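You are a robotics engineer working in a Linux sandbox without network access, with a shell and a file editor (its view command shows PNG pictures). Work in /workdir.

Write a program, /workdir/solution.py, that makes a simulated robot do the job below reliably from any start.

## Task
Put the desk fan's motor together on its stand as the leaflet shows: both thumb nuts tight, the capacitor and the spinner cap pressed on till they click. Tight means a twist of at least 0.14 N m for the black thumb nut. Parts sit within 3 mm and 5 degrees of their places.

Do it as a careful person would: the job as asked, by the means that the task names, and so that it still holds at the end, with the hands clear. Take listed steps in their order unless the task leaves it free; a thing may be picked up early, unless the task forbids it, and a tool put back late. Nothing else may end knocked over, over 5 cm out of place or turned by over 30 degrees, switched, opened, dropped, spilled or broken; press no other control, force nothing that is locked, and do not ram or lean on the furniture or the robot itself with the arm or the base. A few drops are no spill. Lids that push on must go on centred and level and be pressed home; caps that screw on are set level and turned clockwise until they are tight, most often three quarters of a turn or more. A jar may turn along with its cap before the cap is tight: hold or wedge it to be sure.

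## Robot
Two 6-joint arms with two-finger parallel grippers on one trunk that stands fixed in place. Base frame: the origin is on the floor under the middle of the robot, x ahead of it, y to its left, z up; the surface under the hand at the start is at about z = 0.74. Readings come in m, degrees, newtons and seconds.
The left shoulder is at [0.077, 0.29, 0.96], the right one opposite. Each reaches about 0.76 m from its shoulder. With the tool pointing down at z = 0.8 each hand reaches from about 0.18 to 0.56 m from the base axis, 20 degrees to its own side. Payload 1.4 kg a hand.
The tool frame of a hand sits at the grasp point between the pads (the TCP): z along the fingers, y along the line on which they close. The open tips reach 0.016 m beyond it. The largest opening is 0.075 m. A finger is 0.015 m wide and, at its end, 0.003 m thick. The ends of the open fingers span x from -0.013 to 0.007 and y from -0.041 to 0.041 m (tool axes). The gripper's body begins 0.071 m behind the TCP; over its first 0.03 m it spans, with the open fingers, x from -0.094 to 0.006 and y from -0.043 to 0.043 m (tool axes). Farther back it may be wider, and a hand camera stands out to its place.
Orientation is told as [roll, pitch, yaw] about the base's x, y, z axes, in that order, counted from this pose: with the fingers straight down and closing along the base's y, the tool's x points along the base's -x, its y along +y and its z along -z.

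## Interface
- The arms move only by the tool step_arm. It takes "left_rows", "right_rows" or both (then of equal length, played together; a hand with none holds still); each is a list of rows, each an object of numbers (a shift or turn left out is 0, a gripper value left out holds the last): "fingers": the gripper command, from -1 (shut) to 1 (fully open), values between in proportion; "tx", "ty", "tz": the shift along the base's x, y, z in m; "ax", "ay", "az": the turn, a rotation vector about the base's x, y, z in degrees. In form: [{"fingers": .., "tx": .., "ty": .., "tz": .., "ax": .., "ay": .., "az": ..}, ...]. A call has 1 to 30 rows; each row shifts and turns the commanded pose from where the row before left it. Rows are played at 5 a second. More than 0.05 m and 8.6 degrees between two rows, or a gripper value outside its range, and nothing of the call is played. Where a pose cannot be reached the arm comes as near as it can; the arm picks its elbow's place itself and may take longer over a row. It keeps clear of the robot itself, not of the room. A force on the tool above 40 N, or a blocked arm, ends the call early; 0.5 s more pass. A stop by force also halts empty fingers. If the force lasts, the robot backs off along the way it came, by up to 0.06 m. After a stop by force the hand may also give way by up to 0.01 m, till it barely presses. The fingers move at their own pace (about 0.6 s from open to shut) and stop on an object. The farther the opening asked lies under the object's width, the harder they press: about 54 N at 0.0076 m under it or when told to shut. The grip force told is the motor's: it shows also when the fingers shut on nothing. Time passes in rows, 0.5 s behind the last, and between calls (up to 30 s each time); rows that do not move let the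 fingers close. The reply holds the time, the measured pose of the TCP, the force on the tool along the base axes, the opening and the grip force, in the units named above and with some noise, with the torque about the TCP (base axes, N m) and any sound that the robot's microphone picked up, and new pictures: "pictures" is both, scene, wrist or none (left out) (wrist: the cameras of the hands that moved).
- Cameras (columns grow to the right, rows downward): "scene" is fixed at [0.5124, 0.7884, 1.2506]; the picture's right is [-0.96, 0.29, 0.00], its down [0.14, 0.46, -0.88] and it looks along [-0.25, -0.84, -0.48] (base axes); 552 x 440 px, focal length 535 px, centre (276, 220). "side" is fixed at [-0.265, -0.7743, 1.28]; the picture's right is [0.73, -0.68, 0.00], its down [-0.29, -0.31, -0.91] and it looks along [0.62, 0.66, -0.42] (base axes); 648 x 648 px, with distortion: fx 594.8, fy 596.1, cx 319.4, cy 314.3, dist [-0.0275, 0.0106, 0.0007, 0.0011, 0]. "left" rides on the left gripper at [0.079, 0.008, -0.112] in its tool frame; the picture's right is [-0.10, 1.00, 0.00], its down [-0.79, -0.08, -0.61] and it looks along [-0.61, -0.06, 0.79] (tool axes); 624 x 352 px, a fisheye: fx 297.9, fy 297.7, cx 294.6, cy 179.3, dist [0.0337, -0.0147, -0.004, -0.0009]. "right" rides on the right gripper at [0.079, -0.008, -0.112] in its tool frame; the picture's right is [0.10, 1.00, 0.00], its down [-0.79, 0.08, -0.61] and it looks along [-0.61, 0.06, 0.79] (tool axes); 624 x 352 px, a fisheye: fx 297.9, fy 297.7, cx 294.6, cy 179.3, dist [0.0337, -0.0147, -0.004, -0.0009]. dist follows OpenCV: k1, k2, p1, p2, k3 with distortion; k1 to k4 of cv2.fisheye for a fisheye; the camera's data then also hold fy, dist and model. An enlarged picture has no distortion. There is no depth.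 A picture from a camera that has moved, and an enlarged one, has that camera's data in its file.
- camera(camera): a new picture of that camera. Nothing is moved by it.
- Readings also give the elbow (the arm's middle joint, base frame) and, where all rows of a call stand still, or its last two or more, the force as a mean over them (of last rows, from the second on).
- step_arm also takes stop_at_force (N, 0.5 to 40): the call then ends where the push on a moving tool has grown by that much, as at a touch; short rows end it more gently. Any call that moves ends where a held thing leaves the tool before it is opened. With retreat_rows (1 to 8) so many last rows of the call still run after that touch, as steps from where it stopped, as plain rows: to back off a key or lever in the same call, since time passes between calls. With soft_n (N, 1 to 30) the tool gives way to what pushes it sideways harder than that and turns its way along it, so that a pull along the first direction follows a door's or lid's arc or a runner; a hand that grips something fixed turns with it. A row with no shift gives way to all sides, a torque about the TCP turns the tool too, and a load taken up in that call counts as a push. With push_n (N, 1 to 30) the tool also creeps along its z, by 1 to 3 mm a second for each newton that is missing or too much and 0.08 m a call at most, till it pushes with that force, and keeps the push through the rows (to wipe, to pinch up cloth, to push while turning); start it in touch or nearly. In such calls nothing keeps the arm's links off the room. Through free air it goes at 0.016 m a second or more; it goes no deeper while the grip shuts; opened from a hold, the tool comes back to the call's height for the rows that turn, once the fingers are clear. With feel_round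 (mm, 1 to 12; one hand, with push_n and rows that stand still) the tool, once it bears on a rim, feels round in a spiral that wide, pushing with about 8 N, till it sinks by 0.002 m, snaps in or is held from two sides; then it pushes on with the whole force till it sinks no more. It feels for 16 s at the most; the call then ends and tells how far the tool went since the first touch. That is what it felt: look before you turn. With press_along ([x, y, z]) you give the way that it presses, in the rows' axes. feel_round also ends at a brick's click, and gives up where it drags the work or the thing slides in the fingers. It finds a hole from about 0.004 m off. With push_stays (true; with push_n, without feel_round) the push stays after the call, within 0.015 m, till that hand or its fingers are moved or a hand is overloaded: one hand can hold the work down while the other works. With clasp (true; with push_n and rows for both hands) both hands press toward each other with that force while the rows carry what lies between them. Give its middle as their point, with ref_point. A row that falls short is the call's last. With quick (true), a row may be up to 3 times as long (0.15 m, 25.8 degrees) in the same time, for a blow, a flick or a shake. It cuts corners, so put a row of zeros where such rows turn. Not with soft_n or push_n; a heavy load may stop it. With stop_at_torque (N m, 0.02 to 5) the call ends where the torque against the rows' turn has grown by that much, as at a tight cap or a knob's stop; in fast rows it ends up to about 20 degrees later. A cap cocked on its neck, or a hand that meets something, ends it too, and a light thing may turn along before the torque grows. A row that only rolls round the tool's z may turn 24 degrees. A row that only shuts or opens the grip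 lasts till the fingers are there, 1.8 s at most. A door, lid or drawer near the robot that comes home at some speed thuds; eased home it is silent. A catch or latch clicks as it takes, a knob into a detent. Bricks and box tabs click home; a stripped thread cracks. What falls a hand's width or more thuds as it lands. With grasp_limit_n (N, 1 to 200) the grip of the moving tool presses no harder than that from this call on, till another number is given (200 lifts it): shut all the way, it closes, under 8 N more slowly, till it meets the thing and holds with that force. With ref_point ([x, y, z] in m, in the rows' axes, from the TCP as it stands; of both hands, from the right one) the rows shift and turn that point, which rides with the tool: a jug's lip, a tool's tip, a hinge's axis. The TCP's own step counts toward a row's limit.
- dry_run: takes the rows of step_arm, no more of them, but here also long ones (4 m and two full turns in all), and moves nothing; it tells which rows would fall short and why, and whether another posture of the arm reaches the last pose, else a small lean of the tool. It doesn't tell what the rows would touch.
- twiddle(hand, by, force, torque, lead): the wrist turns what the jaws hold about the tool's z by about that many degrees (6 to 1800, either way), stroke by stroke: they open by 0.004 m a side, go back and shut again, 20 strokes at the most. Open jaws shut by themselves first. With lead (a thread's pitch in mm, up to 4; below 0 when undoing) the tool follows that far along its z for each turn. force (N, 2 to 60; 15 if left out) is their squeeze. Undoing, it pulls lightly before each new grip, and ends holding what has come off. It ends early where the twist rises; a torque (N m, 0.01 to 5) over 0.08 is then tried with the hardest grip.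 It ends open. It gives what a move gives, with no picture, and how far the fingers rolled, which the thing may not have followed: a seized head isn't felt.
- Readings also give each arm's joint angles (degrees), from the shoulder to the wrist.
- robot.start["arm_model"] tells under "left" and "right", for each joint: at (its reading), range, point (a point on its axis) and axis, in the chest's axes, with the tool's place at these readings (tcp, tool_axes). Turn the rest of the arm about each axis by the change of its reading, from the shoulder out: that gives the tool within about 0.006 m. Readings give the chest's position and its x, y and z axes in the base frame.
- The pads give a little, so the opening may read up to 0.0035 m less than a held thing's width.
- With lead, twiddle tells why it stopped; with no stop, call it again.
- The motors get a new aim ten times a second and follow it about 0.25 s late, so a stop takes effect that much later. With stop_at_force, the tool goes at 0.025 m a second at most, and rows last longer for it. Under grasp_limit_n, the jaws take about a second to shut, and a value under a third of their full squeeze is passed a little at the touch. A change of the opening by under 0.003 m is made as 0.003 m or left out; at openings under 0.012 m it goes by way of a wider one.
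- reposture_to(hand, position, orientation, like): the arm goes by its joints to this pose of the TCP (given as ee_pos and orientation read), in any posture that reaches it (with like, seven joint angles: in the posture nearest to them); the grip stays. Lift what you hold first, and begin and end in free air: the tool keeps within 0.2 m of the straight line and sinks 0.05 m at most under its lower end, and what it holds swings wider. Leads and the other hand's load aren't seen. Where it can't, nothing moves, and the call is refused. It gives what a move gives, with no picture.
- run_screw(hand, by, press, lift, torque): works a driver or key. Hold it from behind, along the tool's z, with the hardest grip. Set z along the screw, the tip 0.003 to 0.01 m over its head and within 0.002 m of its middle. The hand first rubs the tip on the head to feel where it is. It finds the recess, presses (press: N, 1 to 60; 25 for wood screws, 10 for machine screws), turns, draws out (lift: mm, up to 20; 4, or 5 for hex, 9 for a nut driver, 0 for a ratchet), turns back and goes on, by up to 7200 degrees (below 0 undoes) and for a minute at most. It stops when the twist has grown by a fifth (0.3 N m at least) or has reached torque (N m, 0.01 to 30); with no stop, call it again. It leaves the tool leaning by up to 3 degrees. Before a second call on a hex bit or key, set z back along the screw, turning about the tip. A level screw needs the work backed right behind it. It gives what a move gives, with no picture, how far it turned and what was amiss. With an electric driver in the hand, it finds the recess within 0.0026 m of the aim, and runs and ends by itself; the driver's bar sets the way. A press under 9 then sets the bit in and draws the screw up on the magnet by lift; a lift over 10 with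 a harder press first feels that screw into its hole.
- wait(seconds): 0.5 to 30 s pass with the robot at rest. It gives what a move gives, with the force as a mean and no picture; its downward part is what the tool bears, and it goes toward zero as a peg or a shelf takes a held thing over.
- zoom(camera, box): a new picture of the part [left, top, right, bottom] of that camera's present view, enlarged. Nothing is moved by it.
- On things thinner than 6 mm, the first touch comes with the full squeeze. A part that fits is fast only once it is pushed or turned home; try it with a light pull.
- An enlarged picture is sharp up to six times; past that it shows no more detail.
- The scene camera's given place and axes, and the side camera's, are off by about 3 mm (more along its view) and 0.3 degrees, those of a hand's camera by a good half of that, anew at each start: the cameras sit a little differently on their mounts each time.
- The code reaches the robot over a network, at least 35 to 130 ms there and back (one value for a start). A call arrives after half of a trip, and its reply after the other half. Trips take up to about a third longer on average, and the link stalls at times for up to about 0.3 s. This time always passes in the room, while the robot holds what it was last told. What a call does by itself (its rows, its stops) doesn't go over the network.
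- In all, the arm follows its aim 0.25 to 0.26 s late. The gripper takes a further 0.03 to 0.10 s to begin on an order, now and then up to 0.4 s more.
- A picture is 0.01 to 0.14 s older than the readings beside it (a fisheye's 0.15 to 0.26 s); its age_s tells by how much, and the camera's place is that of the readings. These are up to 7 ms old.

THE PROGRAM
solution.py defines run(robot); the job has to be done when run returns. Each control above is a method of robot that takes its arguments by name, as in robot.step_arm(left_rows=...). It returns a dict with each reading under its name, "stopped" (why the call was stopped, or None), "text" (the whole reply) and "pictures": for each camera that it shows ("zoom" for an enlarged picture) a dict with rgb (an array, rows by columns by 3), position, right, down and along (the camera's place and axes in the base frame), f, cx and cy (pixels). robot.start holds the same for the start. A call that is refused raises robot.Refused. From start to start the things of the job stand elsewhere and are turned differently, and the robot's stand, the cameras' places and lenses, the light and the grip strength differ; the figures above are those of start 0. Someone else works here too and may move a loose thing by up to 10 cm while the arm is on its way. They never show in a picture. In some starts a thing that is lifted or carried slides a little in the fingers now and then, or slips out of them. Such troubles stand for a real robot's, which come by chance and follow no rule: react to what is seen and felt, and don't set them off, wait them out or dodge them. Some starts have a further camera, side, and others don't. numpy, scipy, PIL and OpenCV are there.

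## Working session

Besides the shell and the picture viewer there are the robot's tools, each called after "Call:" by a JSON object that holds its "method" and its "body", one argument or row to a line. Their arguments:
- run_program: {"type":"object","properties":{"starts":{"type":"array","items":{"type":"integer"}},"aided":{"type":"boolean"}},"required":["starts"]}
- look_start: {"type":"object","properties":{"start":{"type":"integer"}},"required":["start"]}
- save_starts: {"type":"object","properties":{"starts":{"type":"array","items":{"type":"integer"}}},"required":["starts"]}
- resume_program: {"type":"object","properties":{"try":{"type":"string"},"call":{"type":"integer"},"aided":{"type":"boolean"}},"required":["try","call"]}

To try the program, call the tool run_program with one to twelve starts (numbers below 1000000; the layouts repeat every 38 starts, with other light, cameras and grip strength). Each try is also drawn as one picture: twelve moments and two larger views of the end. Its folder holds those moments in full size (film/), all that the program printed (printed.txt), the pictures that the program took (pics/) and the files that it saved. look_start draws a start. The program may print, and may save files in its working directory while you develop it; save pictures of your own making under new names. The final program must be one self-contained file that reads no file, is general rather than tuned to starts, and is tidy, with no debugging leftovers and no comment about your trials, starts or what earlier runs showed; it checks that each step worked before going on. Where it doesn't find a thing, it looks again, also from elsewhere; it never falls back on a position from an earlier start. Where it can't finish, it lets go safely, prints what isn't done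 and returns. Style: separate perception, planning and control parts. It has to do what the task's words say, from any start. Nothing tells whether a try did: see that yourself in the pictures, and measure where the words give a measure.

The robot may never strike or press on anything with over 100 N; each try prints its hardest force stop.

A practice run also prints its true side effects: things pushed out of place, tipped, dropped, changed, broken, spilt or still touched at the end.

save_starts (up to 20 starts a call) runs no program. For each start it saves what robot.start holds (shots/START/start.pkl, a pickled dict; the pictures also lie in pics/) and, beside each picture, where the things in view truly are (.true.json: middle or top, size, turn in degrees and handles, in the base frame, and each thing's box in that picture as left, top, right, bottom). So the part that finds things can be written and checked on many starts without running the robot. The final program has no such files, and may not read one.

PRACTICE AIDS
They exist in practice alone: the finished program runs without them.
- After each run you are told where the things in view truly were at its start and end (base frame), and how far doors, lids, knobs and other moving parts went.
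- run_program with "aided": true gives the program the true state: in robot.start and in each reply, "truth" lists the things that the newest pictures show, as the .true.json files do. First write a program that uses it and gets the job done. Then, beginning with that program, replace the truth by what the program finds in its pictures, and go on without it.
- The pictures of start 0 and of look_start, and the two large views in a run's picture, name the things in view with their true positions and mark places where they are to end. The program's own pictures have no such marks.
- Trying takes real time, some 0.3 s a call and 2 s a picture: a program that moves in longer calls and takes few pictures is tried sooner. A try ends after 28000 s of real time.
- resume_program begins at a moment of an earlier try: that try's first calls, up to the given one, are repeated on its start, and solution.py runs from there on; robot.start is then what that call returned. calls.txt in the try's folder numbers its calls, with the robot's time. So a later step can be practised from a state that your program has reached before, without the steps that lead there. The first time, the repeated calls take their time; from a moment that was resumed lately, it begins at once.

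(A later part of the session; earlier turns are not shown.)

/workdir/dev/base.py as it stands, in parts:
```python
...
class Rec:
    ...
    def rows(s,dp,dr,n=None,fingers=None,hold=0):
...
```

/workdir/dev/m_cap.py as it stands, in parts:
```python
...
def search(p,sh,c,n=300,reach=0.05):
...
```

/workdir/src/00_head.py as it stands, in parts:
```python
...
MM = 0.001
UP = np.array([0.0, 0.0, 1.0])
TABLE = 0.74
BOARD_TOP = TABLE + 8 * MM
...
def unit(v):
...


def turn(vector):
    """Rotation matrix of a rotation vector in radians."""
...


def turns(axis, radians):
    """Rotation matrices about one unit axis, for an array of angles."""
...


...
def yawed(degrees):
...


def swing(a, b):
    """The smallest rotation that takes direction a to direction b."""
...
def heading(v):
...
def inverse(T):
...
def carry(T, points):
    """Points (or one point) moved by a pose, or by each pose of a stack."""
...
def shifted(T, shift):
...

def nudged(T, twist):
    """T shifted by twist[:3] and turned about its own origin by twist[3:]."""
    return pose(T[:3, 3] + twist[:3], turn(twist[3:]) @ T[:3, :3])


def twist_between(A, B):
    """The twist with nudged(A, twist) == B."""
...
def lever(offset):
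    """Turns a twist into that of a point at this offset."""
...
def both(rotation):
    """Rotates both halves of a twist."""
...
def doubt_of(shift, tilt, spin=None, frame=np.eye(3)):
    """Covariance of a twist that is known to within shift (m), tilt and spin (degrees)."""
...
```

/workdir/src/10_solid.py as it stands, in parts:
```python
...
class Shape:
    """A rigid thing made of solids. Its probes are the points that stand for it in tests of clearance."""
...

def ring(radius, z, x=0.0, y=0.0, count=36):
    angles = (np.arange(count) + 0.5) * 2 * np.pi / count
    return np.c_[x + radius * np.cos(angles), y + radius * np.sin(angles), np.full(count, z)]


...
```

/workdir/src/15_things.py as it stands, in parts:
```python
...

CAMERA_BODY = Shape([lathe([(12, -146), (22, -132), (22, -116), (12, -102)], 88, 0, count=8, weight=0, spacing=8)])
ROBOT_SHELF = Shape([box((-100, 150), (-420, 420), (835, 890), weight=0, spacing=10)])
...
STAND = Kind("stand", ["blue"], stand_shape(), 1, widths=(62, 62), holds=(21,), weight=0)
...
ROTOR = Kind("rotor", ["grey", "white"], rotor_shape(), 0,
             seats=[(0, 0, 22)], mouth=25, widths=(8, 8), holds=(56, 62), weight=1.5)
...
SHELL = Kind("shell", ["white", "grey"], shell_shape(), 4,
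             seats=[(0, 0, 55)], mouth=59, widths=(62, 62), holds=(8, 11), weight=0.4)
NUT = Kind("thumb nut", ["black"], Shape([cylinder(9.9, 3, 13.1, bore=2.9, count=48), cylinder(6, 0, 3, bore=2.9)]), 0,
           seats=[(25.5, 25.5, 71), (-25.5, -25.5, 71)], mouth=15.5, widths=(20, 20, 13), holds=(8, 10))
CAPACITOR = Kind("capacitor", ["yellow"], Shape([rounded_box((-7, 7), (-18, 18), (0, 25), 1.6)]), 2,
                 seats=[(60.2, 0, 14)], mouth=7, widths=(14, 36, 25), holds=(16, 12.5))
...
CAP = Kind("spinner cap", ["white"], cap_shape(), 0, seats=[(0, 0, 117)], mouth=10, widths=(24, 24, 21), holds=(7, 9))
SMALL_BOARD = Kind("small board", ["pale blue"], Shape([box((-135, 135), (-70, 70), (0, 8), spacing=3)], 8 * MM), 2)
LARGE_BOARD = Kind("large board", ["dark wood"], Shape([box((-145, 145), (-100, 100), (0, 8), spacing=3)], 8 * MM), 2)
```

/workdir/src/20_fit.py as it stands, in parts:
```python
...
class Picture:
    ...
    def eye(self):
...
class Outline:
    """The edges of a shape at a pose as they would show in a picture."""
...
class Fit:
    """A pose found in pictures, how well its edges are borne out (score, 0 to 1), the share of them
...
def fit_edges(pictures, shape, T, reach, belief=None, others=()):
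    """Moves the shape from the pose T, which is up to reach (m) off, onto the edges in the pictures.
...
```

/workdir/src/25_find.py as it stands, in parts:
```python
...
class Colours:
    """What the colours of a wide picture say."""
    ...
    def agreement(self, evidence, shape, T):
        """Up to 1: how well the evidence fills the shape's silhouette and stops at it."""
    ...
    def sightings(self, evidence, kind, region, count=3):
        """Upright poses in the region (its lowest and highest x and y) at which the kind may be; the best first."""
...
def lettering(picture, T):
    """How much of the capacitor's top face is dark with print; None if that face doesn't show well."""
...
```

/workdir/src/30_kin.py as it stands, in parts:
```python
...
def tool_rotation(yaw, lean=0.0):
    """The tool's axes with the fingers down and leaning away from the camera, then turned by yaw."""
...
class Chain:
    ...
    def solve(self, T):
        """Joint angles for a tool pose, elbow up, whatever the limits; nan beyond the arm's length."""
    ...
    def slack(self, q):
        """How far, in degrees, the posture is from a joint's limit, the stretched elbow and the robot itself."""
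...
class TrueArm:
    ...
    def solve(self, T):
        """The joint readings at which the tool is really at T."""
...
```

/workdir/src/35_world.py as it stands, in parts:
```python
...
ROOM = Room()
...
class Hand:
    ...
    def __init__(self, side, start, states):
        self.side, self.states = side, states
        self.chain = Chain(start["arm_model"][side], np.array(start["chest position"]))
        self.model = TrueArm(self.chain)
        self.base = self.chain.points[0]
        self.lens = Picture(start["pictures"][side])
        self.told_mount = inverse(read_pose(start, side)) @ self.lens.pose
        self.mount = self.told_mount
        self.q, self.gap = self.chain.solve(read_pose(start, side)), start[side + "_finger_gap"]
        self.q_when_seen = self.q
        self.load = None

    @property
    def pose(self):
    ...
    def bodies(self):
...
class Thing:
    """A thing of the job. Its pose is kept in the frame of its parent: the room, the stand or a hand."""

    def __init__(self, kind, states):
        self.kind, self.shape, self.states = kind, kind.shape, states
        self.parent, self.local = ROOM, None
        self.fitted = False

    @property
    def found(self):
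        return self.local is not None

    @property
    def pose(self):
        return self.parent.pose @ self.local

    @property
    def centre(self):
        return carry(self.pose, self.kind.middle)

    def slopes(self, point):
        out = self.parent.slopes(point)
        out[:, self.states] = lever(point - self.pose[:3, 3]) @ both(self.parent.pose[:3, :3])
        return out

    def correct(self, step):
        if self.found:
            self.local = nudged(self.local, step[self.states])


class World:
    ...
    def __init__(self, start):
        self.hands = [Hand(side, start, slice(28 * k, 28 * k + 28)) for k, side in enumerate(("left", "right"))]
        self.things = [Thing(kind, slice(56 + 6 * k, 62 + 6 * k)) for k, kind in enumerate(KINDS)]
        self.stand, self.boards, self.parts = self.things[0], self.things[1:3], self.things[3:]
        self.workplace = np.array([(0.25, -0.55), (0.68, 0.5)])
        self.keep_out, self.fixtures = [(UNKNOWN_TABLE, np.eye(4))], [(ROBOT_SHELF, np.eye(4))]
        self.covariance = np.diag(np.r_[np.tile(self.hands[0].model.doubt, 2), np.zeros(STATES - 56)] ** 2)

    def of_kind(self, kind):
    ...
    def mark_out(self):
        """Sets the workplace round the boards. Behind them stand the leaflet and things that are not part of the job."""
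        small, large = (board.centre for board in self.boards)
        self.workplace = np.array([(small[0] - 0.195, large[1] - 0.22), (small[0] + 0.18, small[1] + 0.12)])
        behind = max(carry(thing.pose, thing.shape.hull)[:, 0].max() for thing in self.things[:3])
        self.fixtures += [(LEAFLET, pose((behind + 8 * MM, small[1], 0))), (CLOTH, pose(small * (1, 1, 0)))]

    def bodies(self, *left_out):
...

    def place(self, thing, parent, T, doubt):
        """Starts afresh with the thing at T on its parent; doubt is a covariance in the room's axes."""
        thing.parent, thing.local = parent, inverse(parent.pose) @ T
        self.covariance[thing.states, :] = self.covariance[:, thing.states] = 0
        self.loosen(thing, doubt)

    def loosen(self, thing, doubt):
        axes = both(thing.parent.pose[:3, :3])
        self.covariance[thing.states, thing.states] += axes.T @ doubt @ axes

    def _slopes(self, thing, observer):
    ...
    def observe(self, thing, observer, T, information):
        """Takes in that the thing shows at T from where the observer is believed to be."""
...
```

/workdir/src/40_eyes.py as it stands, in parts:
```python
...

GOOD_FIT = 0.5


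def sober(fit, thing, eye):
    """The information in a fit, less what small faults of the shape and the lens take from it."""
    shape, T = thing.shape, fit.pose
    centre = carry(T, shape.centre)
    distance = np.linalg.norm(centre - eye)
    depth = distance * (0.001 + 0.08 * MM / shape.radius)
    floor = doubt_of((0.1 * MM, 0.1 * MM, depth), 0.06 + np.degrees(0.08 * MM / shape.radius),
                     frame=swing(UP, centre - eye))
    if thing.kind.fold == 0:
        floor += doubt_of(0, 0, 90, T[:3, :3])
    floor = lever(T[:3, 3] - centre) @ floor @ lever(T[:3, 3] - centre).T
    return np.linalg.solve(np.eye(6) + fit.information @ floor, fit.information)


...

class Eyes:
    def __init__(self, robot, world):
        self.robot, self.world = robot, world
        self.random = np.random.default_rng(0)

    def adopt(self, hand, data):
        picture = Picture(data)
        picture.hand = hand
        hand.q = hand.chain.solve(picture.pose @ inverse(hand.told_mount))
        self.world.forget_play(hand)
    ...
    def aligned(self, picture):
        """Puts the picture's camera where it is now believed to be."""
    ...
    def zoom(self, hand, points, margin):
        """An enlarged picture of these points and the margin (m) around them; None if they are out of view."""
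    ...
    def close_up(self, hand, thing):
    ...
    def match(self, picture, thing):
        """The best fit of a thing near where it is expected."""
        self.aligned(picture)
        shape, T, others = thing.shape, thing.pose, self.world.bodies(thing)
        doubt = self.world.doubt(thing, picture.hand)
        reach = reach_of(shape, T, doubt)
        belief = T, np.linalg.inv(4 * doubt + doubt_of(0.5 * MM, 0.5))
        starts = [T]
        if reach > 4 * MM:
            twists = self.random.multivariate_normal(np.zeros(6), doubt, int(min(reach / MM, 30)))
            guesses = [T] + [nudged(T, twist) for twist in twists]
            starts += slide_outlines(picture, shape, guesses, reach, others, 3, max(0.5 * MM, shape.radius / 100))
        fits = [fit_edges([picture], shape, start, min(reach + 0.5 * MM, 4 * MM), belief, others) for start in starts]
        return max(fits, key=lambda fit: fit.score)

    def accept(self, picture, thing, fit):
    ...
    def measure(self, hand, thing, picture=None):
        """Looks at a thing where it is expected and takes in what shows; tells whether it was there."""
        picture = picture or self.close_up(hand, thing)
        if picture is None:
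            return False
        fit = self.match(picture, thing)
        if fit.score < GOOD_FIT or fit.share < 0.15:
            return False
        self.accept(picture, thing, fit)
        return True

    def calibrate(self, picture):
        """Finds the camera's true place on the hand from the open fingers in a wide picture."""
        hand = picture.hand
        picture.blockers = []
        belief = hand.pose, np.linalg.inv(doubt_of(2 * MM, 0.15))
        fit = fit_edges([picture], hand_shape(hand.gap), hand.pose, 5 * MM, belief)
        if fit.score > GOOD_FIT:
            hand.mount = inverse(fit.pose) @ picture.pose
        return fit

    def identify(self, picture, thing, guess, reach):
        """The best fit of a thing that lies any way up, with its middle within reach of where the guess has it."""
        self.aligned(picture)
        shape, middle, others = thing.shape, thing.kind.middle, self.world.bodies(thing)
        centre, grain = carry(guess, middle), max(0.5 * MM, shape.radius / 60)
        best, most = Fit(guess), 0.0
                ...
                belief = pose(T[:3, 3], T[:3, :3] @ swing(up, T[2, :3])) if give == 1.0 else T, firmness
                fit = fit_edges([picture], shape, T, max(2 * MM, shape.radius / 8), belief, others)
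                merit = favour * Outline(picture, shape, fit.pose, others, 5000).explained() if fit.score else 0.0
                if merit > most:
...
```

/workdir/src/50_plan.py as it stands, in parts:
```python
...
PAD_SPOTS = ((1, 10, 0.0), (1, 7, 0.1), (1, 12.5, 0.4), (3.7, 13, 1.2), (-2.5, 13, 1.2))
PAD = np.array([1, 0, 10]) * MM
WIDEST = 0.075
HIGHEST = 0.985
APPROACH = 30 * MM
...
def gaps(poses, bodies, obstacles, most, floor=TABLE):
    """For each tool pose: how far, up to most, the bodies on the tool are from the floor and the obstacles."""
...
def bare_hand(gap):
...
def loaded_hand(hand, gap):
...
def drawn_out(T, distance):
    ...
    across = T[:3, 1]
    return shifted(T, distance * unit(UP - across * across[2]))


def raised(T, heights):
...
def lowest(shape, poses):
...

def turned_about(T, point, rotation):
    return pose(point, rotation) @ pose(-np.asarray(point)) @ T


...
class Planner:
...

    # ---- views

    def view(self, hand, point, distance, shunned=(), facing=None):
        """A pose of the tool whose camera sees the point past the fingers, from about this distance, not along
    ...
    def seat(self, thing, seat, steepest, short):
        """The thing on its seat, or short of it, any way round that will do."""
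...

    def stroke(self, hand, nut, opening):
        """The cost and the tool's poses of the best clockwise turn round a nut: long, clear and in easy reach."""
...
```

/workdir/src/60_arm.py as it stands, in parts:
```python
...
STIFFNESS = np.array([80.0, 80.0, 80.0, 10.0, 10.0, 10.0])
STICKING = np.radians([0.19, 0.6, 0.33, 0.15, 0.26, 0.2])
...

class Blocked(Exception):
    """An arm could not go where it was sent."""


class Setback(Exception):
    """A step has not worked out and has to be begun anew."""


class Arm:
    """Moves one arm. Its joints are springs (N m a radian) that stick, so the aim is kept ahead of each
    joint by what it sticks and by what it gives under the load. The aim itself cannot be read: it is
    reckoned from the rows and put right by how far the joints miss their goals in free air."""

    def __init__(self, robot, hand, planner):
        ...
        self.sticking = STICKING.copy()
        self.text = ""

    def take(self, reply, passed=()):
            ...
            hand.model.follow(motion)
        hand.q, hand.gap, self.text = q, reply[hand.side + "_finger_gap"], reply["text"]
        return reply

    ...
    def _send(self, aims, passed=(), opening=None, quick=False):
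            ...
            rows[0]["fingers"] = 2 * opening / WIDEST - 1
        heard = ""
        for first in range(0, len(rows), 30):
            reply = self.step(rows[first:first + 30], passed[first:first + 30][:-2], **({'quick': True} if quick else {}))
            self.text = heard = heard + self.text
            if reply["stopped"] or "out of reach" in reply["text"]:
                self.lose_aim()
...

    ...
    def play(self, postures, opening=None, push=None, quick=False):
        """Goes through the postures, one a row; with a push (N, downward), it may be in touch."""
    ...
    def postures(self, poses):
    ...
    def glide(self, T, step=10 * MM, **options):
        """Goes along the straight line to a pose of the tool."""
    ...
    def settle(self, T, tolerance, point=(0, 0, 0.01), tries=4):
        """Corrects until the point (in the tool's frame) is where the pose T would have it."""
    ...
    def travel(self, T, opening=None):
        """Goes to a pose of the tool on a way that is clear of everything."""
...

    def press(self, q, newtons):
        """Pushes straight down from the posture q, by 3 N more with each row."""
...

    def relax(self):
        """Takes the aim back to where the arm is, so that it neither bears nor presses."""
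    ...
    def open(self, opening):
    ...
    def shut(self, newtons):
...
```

```bash
cd /workdir && mkdir -p old/src_c && cp src/*.py old/src_c/ && python3 - <<'EOF'
import re
def sub(f, a, b, n=1):
    s = open(f).read(); assert s.count(a) >= 1, (f, a); open(f, 'w').write(s.replace(a, b) if n == 0 else s.replace(a, b, n))

# ---- world
f = 'src/35_world.py'
sub(f, '''    """A thing of the job. Its pose is kept in the frame of its parent: the room, the stand or a hand."""
''', '''    """A thing of the job. Its pose is kept in the frame of its parent: the room, the stand or a hand.

    While it is missing, that pose is where it was last known to be.
    """
''')
sub(f, "        self.fitted = False\n", "        self.missing, self.fitted = True, False\n")
sub(f, "        self.load = None\n", "        self.load, self.width = None, 0.0\n")
sub(f, '''        self.stand, self.boards, self.parts = self.things[0], self.things[1:3], self.things[3:]
''', '''        self.landmarks, self.parts = self.things[:3], self.things[3:]
        self.stand, *self.boards = self.landmarks
''')
sub(f, "for thing in self.things[:3])", "for thing in self.landmarks)")
sub(f, '''    def place(self, thing, parent, T, doubt):''', '''    def around(self, thing, T):
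        """The other things as they would stand if this one were at T."""
        return [(other.shape, T @ other.local if other.parent is thing else other.pose)
                for other in self.things if other.found and not other.missing and other is not thing]

    def place(self, thing, parent, T, doubt):''')
sub(f, "        thing.parent, thing.local = parent, inverse(parent.pose) @ T\n", "        thing.parent, thing.local, thing.missing = parent, inverse(parent.pose) @ T, False\n")
sub(f, '''    def loosen(self, thing, doubt):
        axes = both(thing.parent.pose[:3, :3])
        self.covariance[thing.states, thing.states] += axes.T @ doubt @ axes
''', '''    def loosen(self, thing, doubt, pivot=None):
        """Allows for a shift of the thing and a turn about the pivot, or else about its middle."""
        slopes = both(thing.parent.pose[:3, :3].T) @ lever(thing.pose[:3, 3] - (thing.centre if pivot is None else pivot))
        self.covariance[thing.states, thing.states] += slopes @ doubt @ slopes.T

    def rest_flat(self, thing):
        """Takes in that a thing stands flat on the table or on a board, if it looks so."""
        T = thing.pose
        flat = turned_about(T, thing.centre, swing(T[:3, 2], UP * np.sign(T[2, 2])))
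        drop = min((level - lowest(thing.shape, flat) for level in (TABLE, BOARD_TOP)), key=abs)
        if thing.kind is not ROTOR and abs(drop) < 3 * MM and abs(T[2, 2]) > np.cos(np.radians(2.5)):
            self.observe(thing, ROOM, raised(flat, drop), np.linalg.inv(doubt_of((1, 1, 0.3 * MM), 0.25, 1000)))
''')

# ---- geometry helpers move up
f = 'src/50_plan.py'
s = open(f).read()
def cut(name):
    global s
    m = re.search(r'def %s\(.*?\n\n\n' % name, s, re.S); s = s.replace(m.group(0), ''); return m.group(0)
moved = cut('raised') + cut('turned_about'); low = cut('lowest')
s = s.replace('''    return shifted(T, distance * unit(UP - across * across[2]))''', '''    return shifted(T, np.multiply.outer(distance, unit(UP - across * across[2])))''')
s = s.replace('''    # ---- views
''', '''    def above(self, hand, least):
        """The lowest pose of the tool, at least so far over the present one, that is clear; else the highest in reach."""
        distances = np.arange(0, 0.14, 5 * MM)
        poses = (raised if hand.load else drawn_out)(hand.pose, distances)
        within = np.logical_and.accumulate(hand.chain.slack(hand.model.solve(poses)) > 1)
        clear = gaps(poses, loaded_hand(hand, hand.gap), self.obstacles(), 8 * MM) > 7 * MM
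        good = np.flatnonzero(within & clear & (distances >= least))
        return poses[good[0] if len(good) else max(within.sum() - 1, 0)]

    # ---- views
''')
i = s.index('    def stroke(self')
s = s[:i] + '''    def stroke(self, hand, nut, seat, opening):
        """The best clockwise turn round a nut, long, clear and in easy reach: its cost, the tool's pose on the
        stand at its beginning, and its degrees."""
        stand, arcs = self.world.stand.pose, [(np.inf, None, 0)]
        obstacles = self.obstacles(nut, *self.world.of_kind(SHELL))
        for lean in (0, 12, 24):
            rotations = tool_rotation(np.arange(360, -360, -7.5), lean)
            poses = pose(carry(stand @ seat, 8.5 * MM * UP) - rotations @ PAD, rotations)
            room = np.tile(gaps(poses[:48], bare_hand(opening), obstacles, 6 * MM), 2)
            strain = np.maximum(self.strain(hand, poses), self.strain(hand, raised(poses, APPROACH + 5 * MM)))
            costs = np.where(room > 2.5 * MM, strain + 3 * (1 - room / (6 * MM)) ** 2 + (lean / 15) ** 2, np.inf)
            with np.errstate(invalid="ignore"):
                smooth = np.abs(np.diff(hand.model.solve(poses), axis=0)).max(1) < 0.4
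            arcs += [(costs[k:k + count].max() + 100 / count, inverse(stand) @ poses[k], 7.5 * (count - 1))
                     for k in range(48) for count in range(5, 21) if smooth[k:k + count - 1].all()]
        return min(arcs, key=lambda arc: arc[0])
'''
open(f, 'w').write(s)
sub('src/00_head.py', 'def nudged(', moved + 'def nudged(')
sub('src/10_solid.py', 'def ring(', low + 'def ring(')
sub('src/15_things.py', 'SMALL_BOARD = Kind', '''STAND_TOP = Shape(STAND.shape.solids[1:])
SMALL_BOARD = Kind''')

# ---- eyes
f = 'src/40_eyes.py'
sub(f, "GOOD_FIT = 0.5\n", "GOOD_FIT = 0.5\nGOOD_SIGHTING = 0.27\n")
sub(f, '''class Eyes:
''', '''def mismatch(kind, A, B):
    """How far apart two poses of a kind are, as far as its outline tells: its middle in metres, and degrees."""
    ways = np.concatenate([kind.alike, kind.alike @ kind.flip]) if kind is CAPACITOR else kind.alike
    axes = slice(0, 3) if kind.fold else slice(2, 3)
    cosine = np.einsum("kij,ij->kj", (A @ ways)[:, :3, axes], B[:3, axes]).min(1).max()
    return np.linalg.norm(carry(A, kind.middle) - carry(B, kind.middle)), np.degrees(np.arccos(min(cosine, 1)))


class Eyes:
''')
sub(f, "thing.shape, thing.pose, self.world.bodies(thing)\n", "thing.shape, thing.pose, self.world.around(thing, thing.pose)\n")
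sub(f, '''        """Looks at a thing where it is expected and takes in what shows; tells whether it was there."""
        picture = picture or self.close_up(hand, thing)
        if picture is None:
            return False
        fit = self.match(picture, thing)
        if fit.score < GOOD_FIT or fit.share < 0.15:
            return False
        self.accept(picture, thing, fit)
        return True
''', '''        """Looks at a thing where it is expected and takes in what shows.

        Tells whether it was there; None if too little of it can be seen from here."""
        picture = picture or self.close_up(hand, thing)
        others = self.world.around(thing, thing.pose)
        if picture is None or Outline(self.aligned(picture), thing.shape, thing.pose, others).share < 0.12:
            return None
        fit = self.match(picture, thing)
        if fit.score >= GOOD_FIT and fit.share >= 0.12:
            self.accept(picture, thing, fit)
            return True
        return False
''')
sub(f, "thing.kind.middle, self.world.bodies(thing)\n", "thing.kind.middle, self.world.around(thing, guess)\n")
sub(f, '''                fit = fit_edges([picture], shape, T, max(2 * MM, shape.radius / 8), belief, others)
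''', '''                others = self.world.around(thing, T)
                fit = fit_edges([picture], shape, T, max(2 * MM, shape.radius / 8), belief, others)
''')
s = open(f).read()
s += '''
    def take_up(self, picture, thing, fit):
        """Starts the belief of a thing afresh from a fit."""
        if thing.kind.seats:
            self.world.place(thing, ROOM, fit.pose, doubt_of(30 * MM, 20))
        else:
            flat = pose((*fit.pose[:2, 3], TABLE), yawed(heading(fit.pose[:3, 0])))
            self.world.place(thing, ROOM, flat, doubt_of((0.1, 0.1, 0.3 * MM), 0.05, 20))
        self.accept(picture, thing, fit)

    def discover(self, colours, thing):
        """Looks for a missing thing by its colours, and then for its edges; gives the points that remain in doubt."""
        world, kind, wide = self.world, thing.kind, self.aligned(colours.picture)
        known = [(part.shape, part.pose) for part in world.parts if not part.missing and part.parent is not thing]
        evidence = colours.evidence(kind, known + ([(STAND_TOP, world.stand.pose)] if kind.seats else []))
        doubtful = []
        for score, guess in colours.sightings(evidence, kind, world.workplace):
            if score < GOOD_SIGHTING:
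                break
            centre = carry(guess, kind.middle)
            doubtful.append(centre)
            if kind.seats and np.linalg.norm(centre - wide.eye) > 0.42:
                continue
            margin = 14 * MM + 0.6 * kind.shape.radius * bool(kind.sides)
            close = wide if thing in world.boards else self.zoom(wide.hand, carry(guess, kind.shape.hull), margin)
            fit = self.identify(close, thing, guess, 8 * MM + kind.shape.radius / 8) if close else Fit(guess)
            height = lowest(kind.shape, fit.pose) - TABLE
            if (fit.score > GOOD_FIT + 0.05 and fit.share > 0.5 and (not kind.seats or -15 * MM < height < 30 * MM)
                    and colours.agreement(evidence, kind.shape, fit.pose) > 0.7 * GOOD_SIGHTING):
                self.take_up(close, thing, fit)
                return []
        return doubtful

    def scan(self, hand, wanted=()):
        """Takes a wide picture, in which it measures the landmarks and looks for the wanted things.

        Gives each thing that is still missing with the points at which it may be."""
        picture = self.wide(hand)
        for landmark in self.world.landmarks:
            if not landmark.missing:
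                self.measure(hand, landmark, picture)
        wanted = sorted((thing for thing in wanted if thing.missing), key=lambda t: (t is not self.world.stand, -t.shape.radius))
        colours = Colours(self.aligned(picture)) if wanted else None
        return [(thing, point) for thing in wanted for point in self.discover(colours, thing)]

    def review(self, hand, thing):
        """Makes out afresh how a part lies. Tells whether that bears out what was believed, and gives the picture."""
        picture = self.zoom(hand, [thing.centre], 1.15 * thing.shape.radius + 10 * MM)
        fit = self.identify(picture, thing, thing.pose, 8 * MM) if picture else Fit(thing.pose)
        if fit.score < GOOD_FIT or fit.share < 0.3:
            thing.missing = True
            return False, picture
        distance, degrees = mismatch(thing.kind, fit.pose, thing.pose)
        self.world.loosen(thing, doubt_of(1 * MM, 2))
        if distance < 12 * MM and degrees < 8 and self.measure(hand, thing, picture):
            return True, picture
        self.take_up(picture, thing, fit)
        return False, picture

    def read_label(self, picture, capacitor):
        """Takes the capacitor's printed face for its top; tells whether that face or the one opposite was in view."""
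        top, bottom = (lettering(self.aligned(picture), capacitor.pose @ way) for way in (np.eye(4), CAPACITOR.flip))
        if (top is not None and top < 0.09) or (bottom is not None and bottom > 0.09):
            capacitor.local = capacitor.local @ CAPACITOR.flip
        return top is not None or bottom is not None
'''
open(f, 'w').write(s)

# ---- arm
f = 'src/60_arm.py'
sub(f, '''        self.text = ""
''', '''        self.heard, self.moment = "", np.zeros(3)
''')
sub(f, '''        hand.q, hand.gap, self.text = q, reply[hand.side + "_finger_gap"], reply["text"]
''', '''        hand.q, hand.gap, self.moment = q, reply[hand.side + "_finger_gap"], np.array(reply[hand.side + "_moment"])
        self.heard += "".join(line for line in reply["text"].splitlines() if line.startswith("heard"))
''')
sub(f, '''        heard = ""
        for first in range(0, len(rows), 30):
            reply = self.step(rows[first:first + 30], passed[first:first + 30][:-2], **({'quick': True} if quick else {}))
            self.text = heard = heard + self.text
''', '''        for first in range(0, len(rows), 30):
            reply = self.step(rows[first:first + 30], passed[first:first + 30][:-2], **({"quick": True} if quick else {}))
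''')
sub(f, '''    def press(self''', '''    def rise(self, least=APPROACH):
        """Goes straight up till the hand and its load are clear of everything."""
        self.glide(self.planner.above(self.hand, least), 15 * MM)

    def haul(self, T):
        """Slides what the hand grips over the table to the tool's pose T, pulling the harder the more it stays behind."""
        start, force = self.hand.pose, np.zeros(3)
        twist = twist_between(start, T)
        count = 1 + int(max(np.linalg.norm(twist[:3]) / (20 * MM), np.linalg.norm(twist[3:]) / np.radians(15)))
        for share in [*np.arange(1, count + 1) / count, 1]:
            goal = nudged(start, share * twist)
            self.glide(goal, push=force)
            force += (goal - self.hand.pose)[:3, 3] * (1, 1, 0) / (10 * MM)
            if np.linalg.norm(force) > 14:
                raise Blocked("it does not slide")

    def press(self''')
EOF
cat > src/65_seat.py <<'EOF'
class Seating:
    """Brings the part in a hand down to its seat on the stand, or to so far short of it."""

    def __init__(self, arm, eyes, placed, short, guide):
        """placed is the part's pose on the stand; the guide is the part, if any, onto which it goes first."""
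        self.arm, self.eyes, self.placed, self.short, self.guide = arm, eyes, placed, short, guide
        self.world, self.stand, self.hand, self.thing = eyes.world, eyes.world.stand, arm.hand, arm.hand.load
        self.mouth = self.thing.kind.mouth

    def goal(self, height):
        """The tool's pose with the part at this height over its seat."""
        T = raised(self.placed, height)
        if self.guide:
            origin, axis = self.guide.local[:3, 3], self.guide.local[:3, 2]
            level = carry(self.guide.local, self.guide.shape.hull)[:, 2].max()
            aside = (origin + axis * (level - origin[2]) / axis[2]) * (1, 1, 0)
            T = shifted(T, aside * np.clip(2 * height / self.mouth - 0.5, 0, 1))
        return self.stand.pose @ T @ inverse(self.thing.local)

    def height(self):
        return (carry(inverse(self.stand.pose), self.thing.centre) - carry(self.placed, self.thing.kind.middle))[2]

    def look(self):
        self.eyes.watch_load(self.hand)
        self.eyes.watch_stand(self.hand)
        if self.guide:
            self.world.loosen(self.guide, doubt_of(0.3 * MM, 0.7, 3))
            self.eyes.measure(self.hand, self.guide)

    def stir(self, widest, rocking):
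        """Rubs the part lightly round on what it has met, in a spiral, and rocks it by so many degrees."""
        height, steps = self.height() - 0.5 * MM, np.arange(27)
        T, pivot = self.goal(height), carry(self.stand.pose @ raised(self.placed, height), self.thing.kind.middle)
        spiral = np.linspace(0.2, 1, 27) * widest * np.exp(1j * (0.8 * steps + self.eyes.random.uniform(0, 7)))
        cone = np.radians(rocking) * np.minimum(np.minimum(steps + 1, 26 - steps) / 3, 1) * np.exp(0.55j * steps)
        poses = [shifted(turned_about(T, pivot, turn((b.real, b.imag, 0))), (a.real, a.imag, 0)) for a, b in zip(spiral, cone)]
        self.arm.play(self.arm.postures([*poses, raised(T, -1.5 * MM)]), push=0.9)

    def sink(self):
        """Lowers the part as far as it is to go; tells whether it got there."""
        while self.height() > self.short + 2 * MM:
            before = self.height()
            step = (4 if before > self.mouth - 4 * MM else 14) * MM
            target = max(min(before - step, self.mouth - 2.5 * MM), self.short - MM)
            self.arm.glide(self.goal(target), 6 * MM, push=1.0)
            if self.height() > max(target + 0.25 * (before - target - 5 * MM), self.short) + 2 * MM:
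                before = self.height()
                self.stir(*((4.4 * MM, 0) if before > self.mouth - 4 * MM else (1.5 * MM, 4)))
                if self.height() > max(before - 1.5 * MM, self.short + 2 * MM):
                    return False
        return True

    def enter(self, attempt):
        """Goes in from just over the mouth; tells whether the part is home."""
        self.arm.glide(self.goal(self.mouth + 3 * MM), 6 * MM)
        self.arm.settle(self.goal(self.mouth + 3 * MM), 1.1 * MM, self.thing.local[:3, 3], 3)
        return self.sink()

    def run(self):
        """Tells whether the part has gone on."""
        self.arm.travel(self.goal(self.mouth + 14 * MM))
        for attempt in range(8):
            if attempt % 2 == 0 or self.hand.gap < self.hand.width - 5 * MM:
                self.look()
            if self.enter(attempt):
                return True
            self.arm.glide(self.goal(self.mouth + 8 * MM), 6 * MM, push=0.0)
        return False


class Snapping(Seating):
    """Sets a part on and presses it till it clicks."""

    def press(self):
        q = self.arm.postures(self.goal(self.height()))
        self.arm.heard = ""
        for newtons in (6, 11, 15, 19, 23, 27, 32):
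            self.arm.press(q, newtons)
            if "snap" in self.arm.heard or "click" in self.arm.heard:
                return True
        self.arm.relax()
        return False

    def enter(self, attempt):
        return super().enter(attempt) and self.press()


class Clipping(Snapping):
    """Tips the capacitor into its clip, one corner first, draws it against two walls and sets it upright there."""

    DOWN = ((10, 2, 2, 1, 1), (8, 2, 2, 1, 1), (6, 2, 2, 1, 1))
    UPRIGHT = ((6.5, 0, 0, 1, 1), (6.5, -2, -2, 1, 1), (6, -2, -2, 1, 1), (6, -2, -2, 1, 0.6), (6, -2, -2, 1, 0.3),
               (6, -2, -1.5, 1, 0), (5, -2, -1, 0.7, 0), (5, -2, -1, 0.4, 0), (4, -2, -1, 0.2, 0), (4, -1.5, -1, 0, 0))

    def tipped(self, corner, steps):
        """The tool's poses for steps of height, x and y (mm) and the shares of the leans toward x and y."""
        (sx, sy), axes, poses = corner, self.stand.pose[:3, :3], []
        for height, x, y, lean_x, lean_y in steps:
            foot = carry(self.stand.pose, self.placed[:3, 3] + height * MM * UP)
            lean = turn(axes @ np.radians([5 * sy * lean_y, -10 * sx * lean_x, 0]))
            poses.append(shifted(turned_about(self.goal(height * MM), foot, lean), axes @ (sx * x, sy * y, 0) * MM))
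        return np.array(poses)

    def corners(self):
        """The corners of the clip into which the hand has room to tip the capacitor; the best first."""
        planner, costs = self.arm.planner, {}
        for corner in itertools.product((1, -1), repeat=2):
            poses = self.tipped(corner, self.DOWN + self.UPRIGHT)
            room = gaps(poses, bare_hand(self.hand.gap), planner.obstacles(), 5 * MM).min()
            costs[corner] = planner.strain(self.hand, poses).max() / 10 - room / MM
        return [corner for corner in sorted(costs, key=costs.get) if costs[corner] < 0]

    def enter(self, attempt):
        arm, corners = self.arm, self.corners()
        if not corners:
            return super().enter(attempt)
        corner = corners[attempt % len(corners)]
        over = self.tipped(corner, [(13, 2, 2, 1, 1)])[0]
        arm.glide(over, 4 * MM)
        arm.settle(over, 1.2 * MM, self.thing.local[:3, 3], 2)
        arm.play(arm.postures(self.tipped(corner, self.DOWN)), push=0.8)
        pull = self.stand.pose[:3, :3] @ (-1.2 * corner[0], -1.0 * corner[1], -1.5)
        arm.play(arm.postures(self.tipped(corner, self.UPRIGHT)), push=pull)
        arm.glide(self.goal(2 * MM), 3 * MM, push=2.5)
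        return self.height() < (5.5 + 0.4 * attempt) * MM and self.press()


class Screwing:
    """Runs a thumb nut down its stud with light strokes, and then tightens it with a firm grip."""

    OPENING, PITCH, START = 28 * MM, 0.8 * MM, 5 * MM
    TIGHT, ENOUGH = 0.24, 0.19

    def __init__(self, arm, eyes, nut, seat, first, degrees):
        """A stroke begins at the tool's pose first, on the stand, and turns by these degrees."""
        self.arm, self.eyes, self.nut, self.seat, self.first, self.degrees = arm, eyes, nut, seat, first, degrees
        self.world, self.hand = eyes.world, arm.hand

    def height(self):
        return (self.nut.local - self.seat)[2, 3]

    def arc(self, step):
        """The tool's poses along a stroke, about so many degrees apart."""
        rotations = turns(UP, -np.radians(np.linspace(0, self.degrees, 1 + round(self.degrees / step))))
        return self.world.stand.pose @ raised(turned_about(self.first, self.seat[:3, 3], rotations), self.height())

    def look(self):
        self.eyes.watch_stand(self.hand)
        self.world.loosen(self.nut, doubt_of((0.1 * MM, 0.1 * MM, 0.7 * MM), 0.5))
        return self.eyes.measure(self.hand, self.nut)

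    def grip(self, newtons):
        self.arm.shut(newtons)
        if not NUT.widths[0] - 5 * MM < self.hand.gap < NUT.widths[0] + 3 * MM:
            raise Setback("the fingers have missed the nut")

    def go_back(self, arc):
        self.arm.open(self.OPENING)
        self.arm.play(self.arm.postures(arc[-2::-1]), quick=True)

    def run_down(self, depth):
        """Turns the nut by so much of its thread; once it is down, the fingers slip on it."""
        advance = self.PITCH * self.degrees / 360
        for _ in range(int(np.ceil(depth / advance))):
            self.grip(15)
            self.arm.play(self.arm.postures(self.arc(12)[1:]), push=0.7, quick=True)
            self.nut.local = raised(self.nut.local, -np.clip(self.height(), 0, advance))
            self.go_back(self.arc(15))

    def tighten(self):
        """Turns by small steps till the nut bears the torque; gives the greatest one that it has borne."""
        arm, most = self.arm, 0.0
        for stroke in range(5):
            self.grip(200)
            arc = self.arc(6)
            for k in range(1, len(arc) - stroke % 3):
                arm.glide(arc[k], push=0.3)
                wound_up = STIFFNESS[5] * (abs(arm.aim[5] - self.hand.q[5]) - 2 * STICKING[5])
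                most = max(most, min(arm.moment[2], wound_up))
                if most >= self.TIGHT:
                    break
            arm.relax()
            if most >= (self.TIGHT if stroke < 2 else self.ENOUGH):
                break
            self.go_back(arc[:k + 1][::-2][::-1])
        arm.open(self.OPENING)
        return most

    def run(self):
        """Tells whether the nut is tight."""
        arm = self.arm
        arm.travel(raised(self.arc(15)[0], APPROACH), self.OPENING)
        self.look()
        arm.glide(self.arc(15)[0], 6 * MM)
        for _ in range(8):
            arm.settle(self.arc(15)[0], 1.0 * MM)
            depth = max(self.height(), 0) + 0.5 * MM
            self.run_down(min(depth, 1.8 * MM))
            if depth < 1.8 * MM:
                return self.tighten() >= self.ENOUGH
            self.look()
        return False
EOF
python3 - <<'EOF'
f='/workdir/src/40_eyes.py'
s=open(f).read()
s=s.replace('''    def calibrate(self''','''    def watch_stand(self, hand):
        """Measures the stand, which may have been nudged."""
        stand = self.world.stand
        for shift, spin in ((0.3 * MM, 0.15), (5 * MM, 4)):
            self.world.loosen(stand, doubt_of((shift, shift, 0), 0, spin))
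            if self.measure(hand, stand) is not False:
                return
        stand.missing = True
        raise Setback("the stand is not where it was")

    def watch_load(self, hand):
        """Measures the part in a hand, which may have slid or turned between the pads."""
        if hand.gap < hand.width - 5 * MM:
            raise Setback("it has slipped out of the fingers")
        for shift, degrees in ((0.6 * MM, 1.5), (4 * MM, 12)):
            doubt = doubt_of((shift, 0.1 * MM, shift), (0.3, degrees), 0.3, hand.pose[:3, :3])
            self.world.loosen(hand.load, doubt, carry(hand.pose, PAD))
            if self.measure(hand, hand.load):
                return
        raise Unsure("it has shifted in the fingers")

    def calibrate(self''')
s=s.replace('''def sober(''','''class Setback(Exception):
    """A step has not worked out and has to be begun anew."""


class Unsure(Setback):
    """The part in the hand has to be put down and taken anew."""


def sober(''')
open(f,'w').write(s)
f='/workdir/src/60_arm.py'
s=open(f).read()
s=s.replace('''class Blocked(Exception):
    """An arm could not go where it was sent."""


class Setback(Exception):
    """A step has not worked out and has to be begun anew."""
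''','''class Blocked(Setback):
    """An arm could not go where it was sent."""
''')
open(f,'w').write(s)
f='/workdir/src/50_plan.py'
s=open(f).read()
s=s.replace("PAD = np.array([1, 0, 10]) * MM\n","")
open(f,'w').write(s)
f='/workdir/src/15_things.py'
s=open(f).read()
s=s.replace("CAMERA_BODY = ","PAD = np.array([1, 0, 10]) * MM\nCAMERA_BODY = ",1)
open(f,'w').write(s)
EOF
```

```text
(no output)
```

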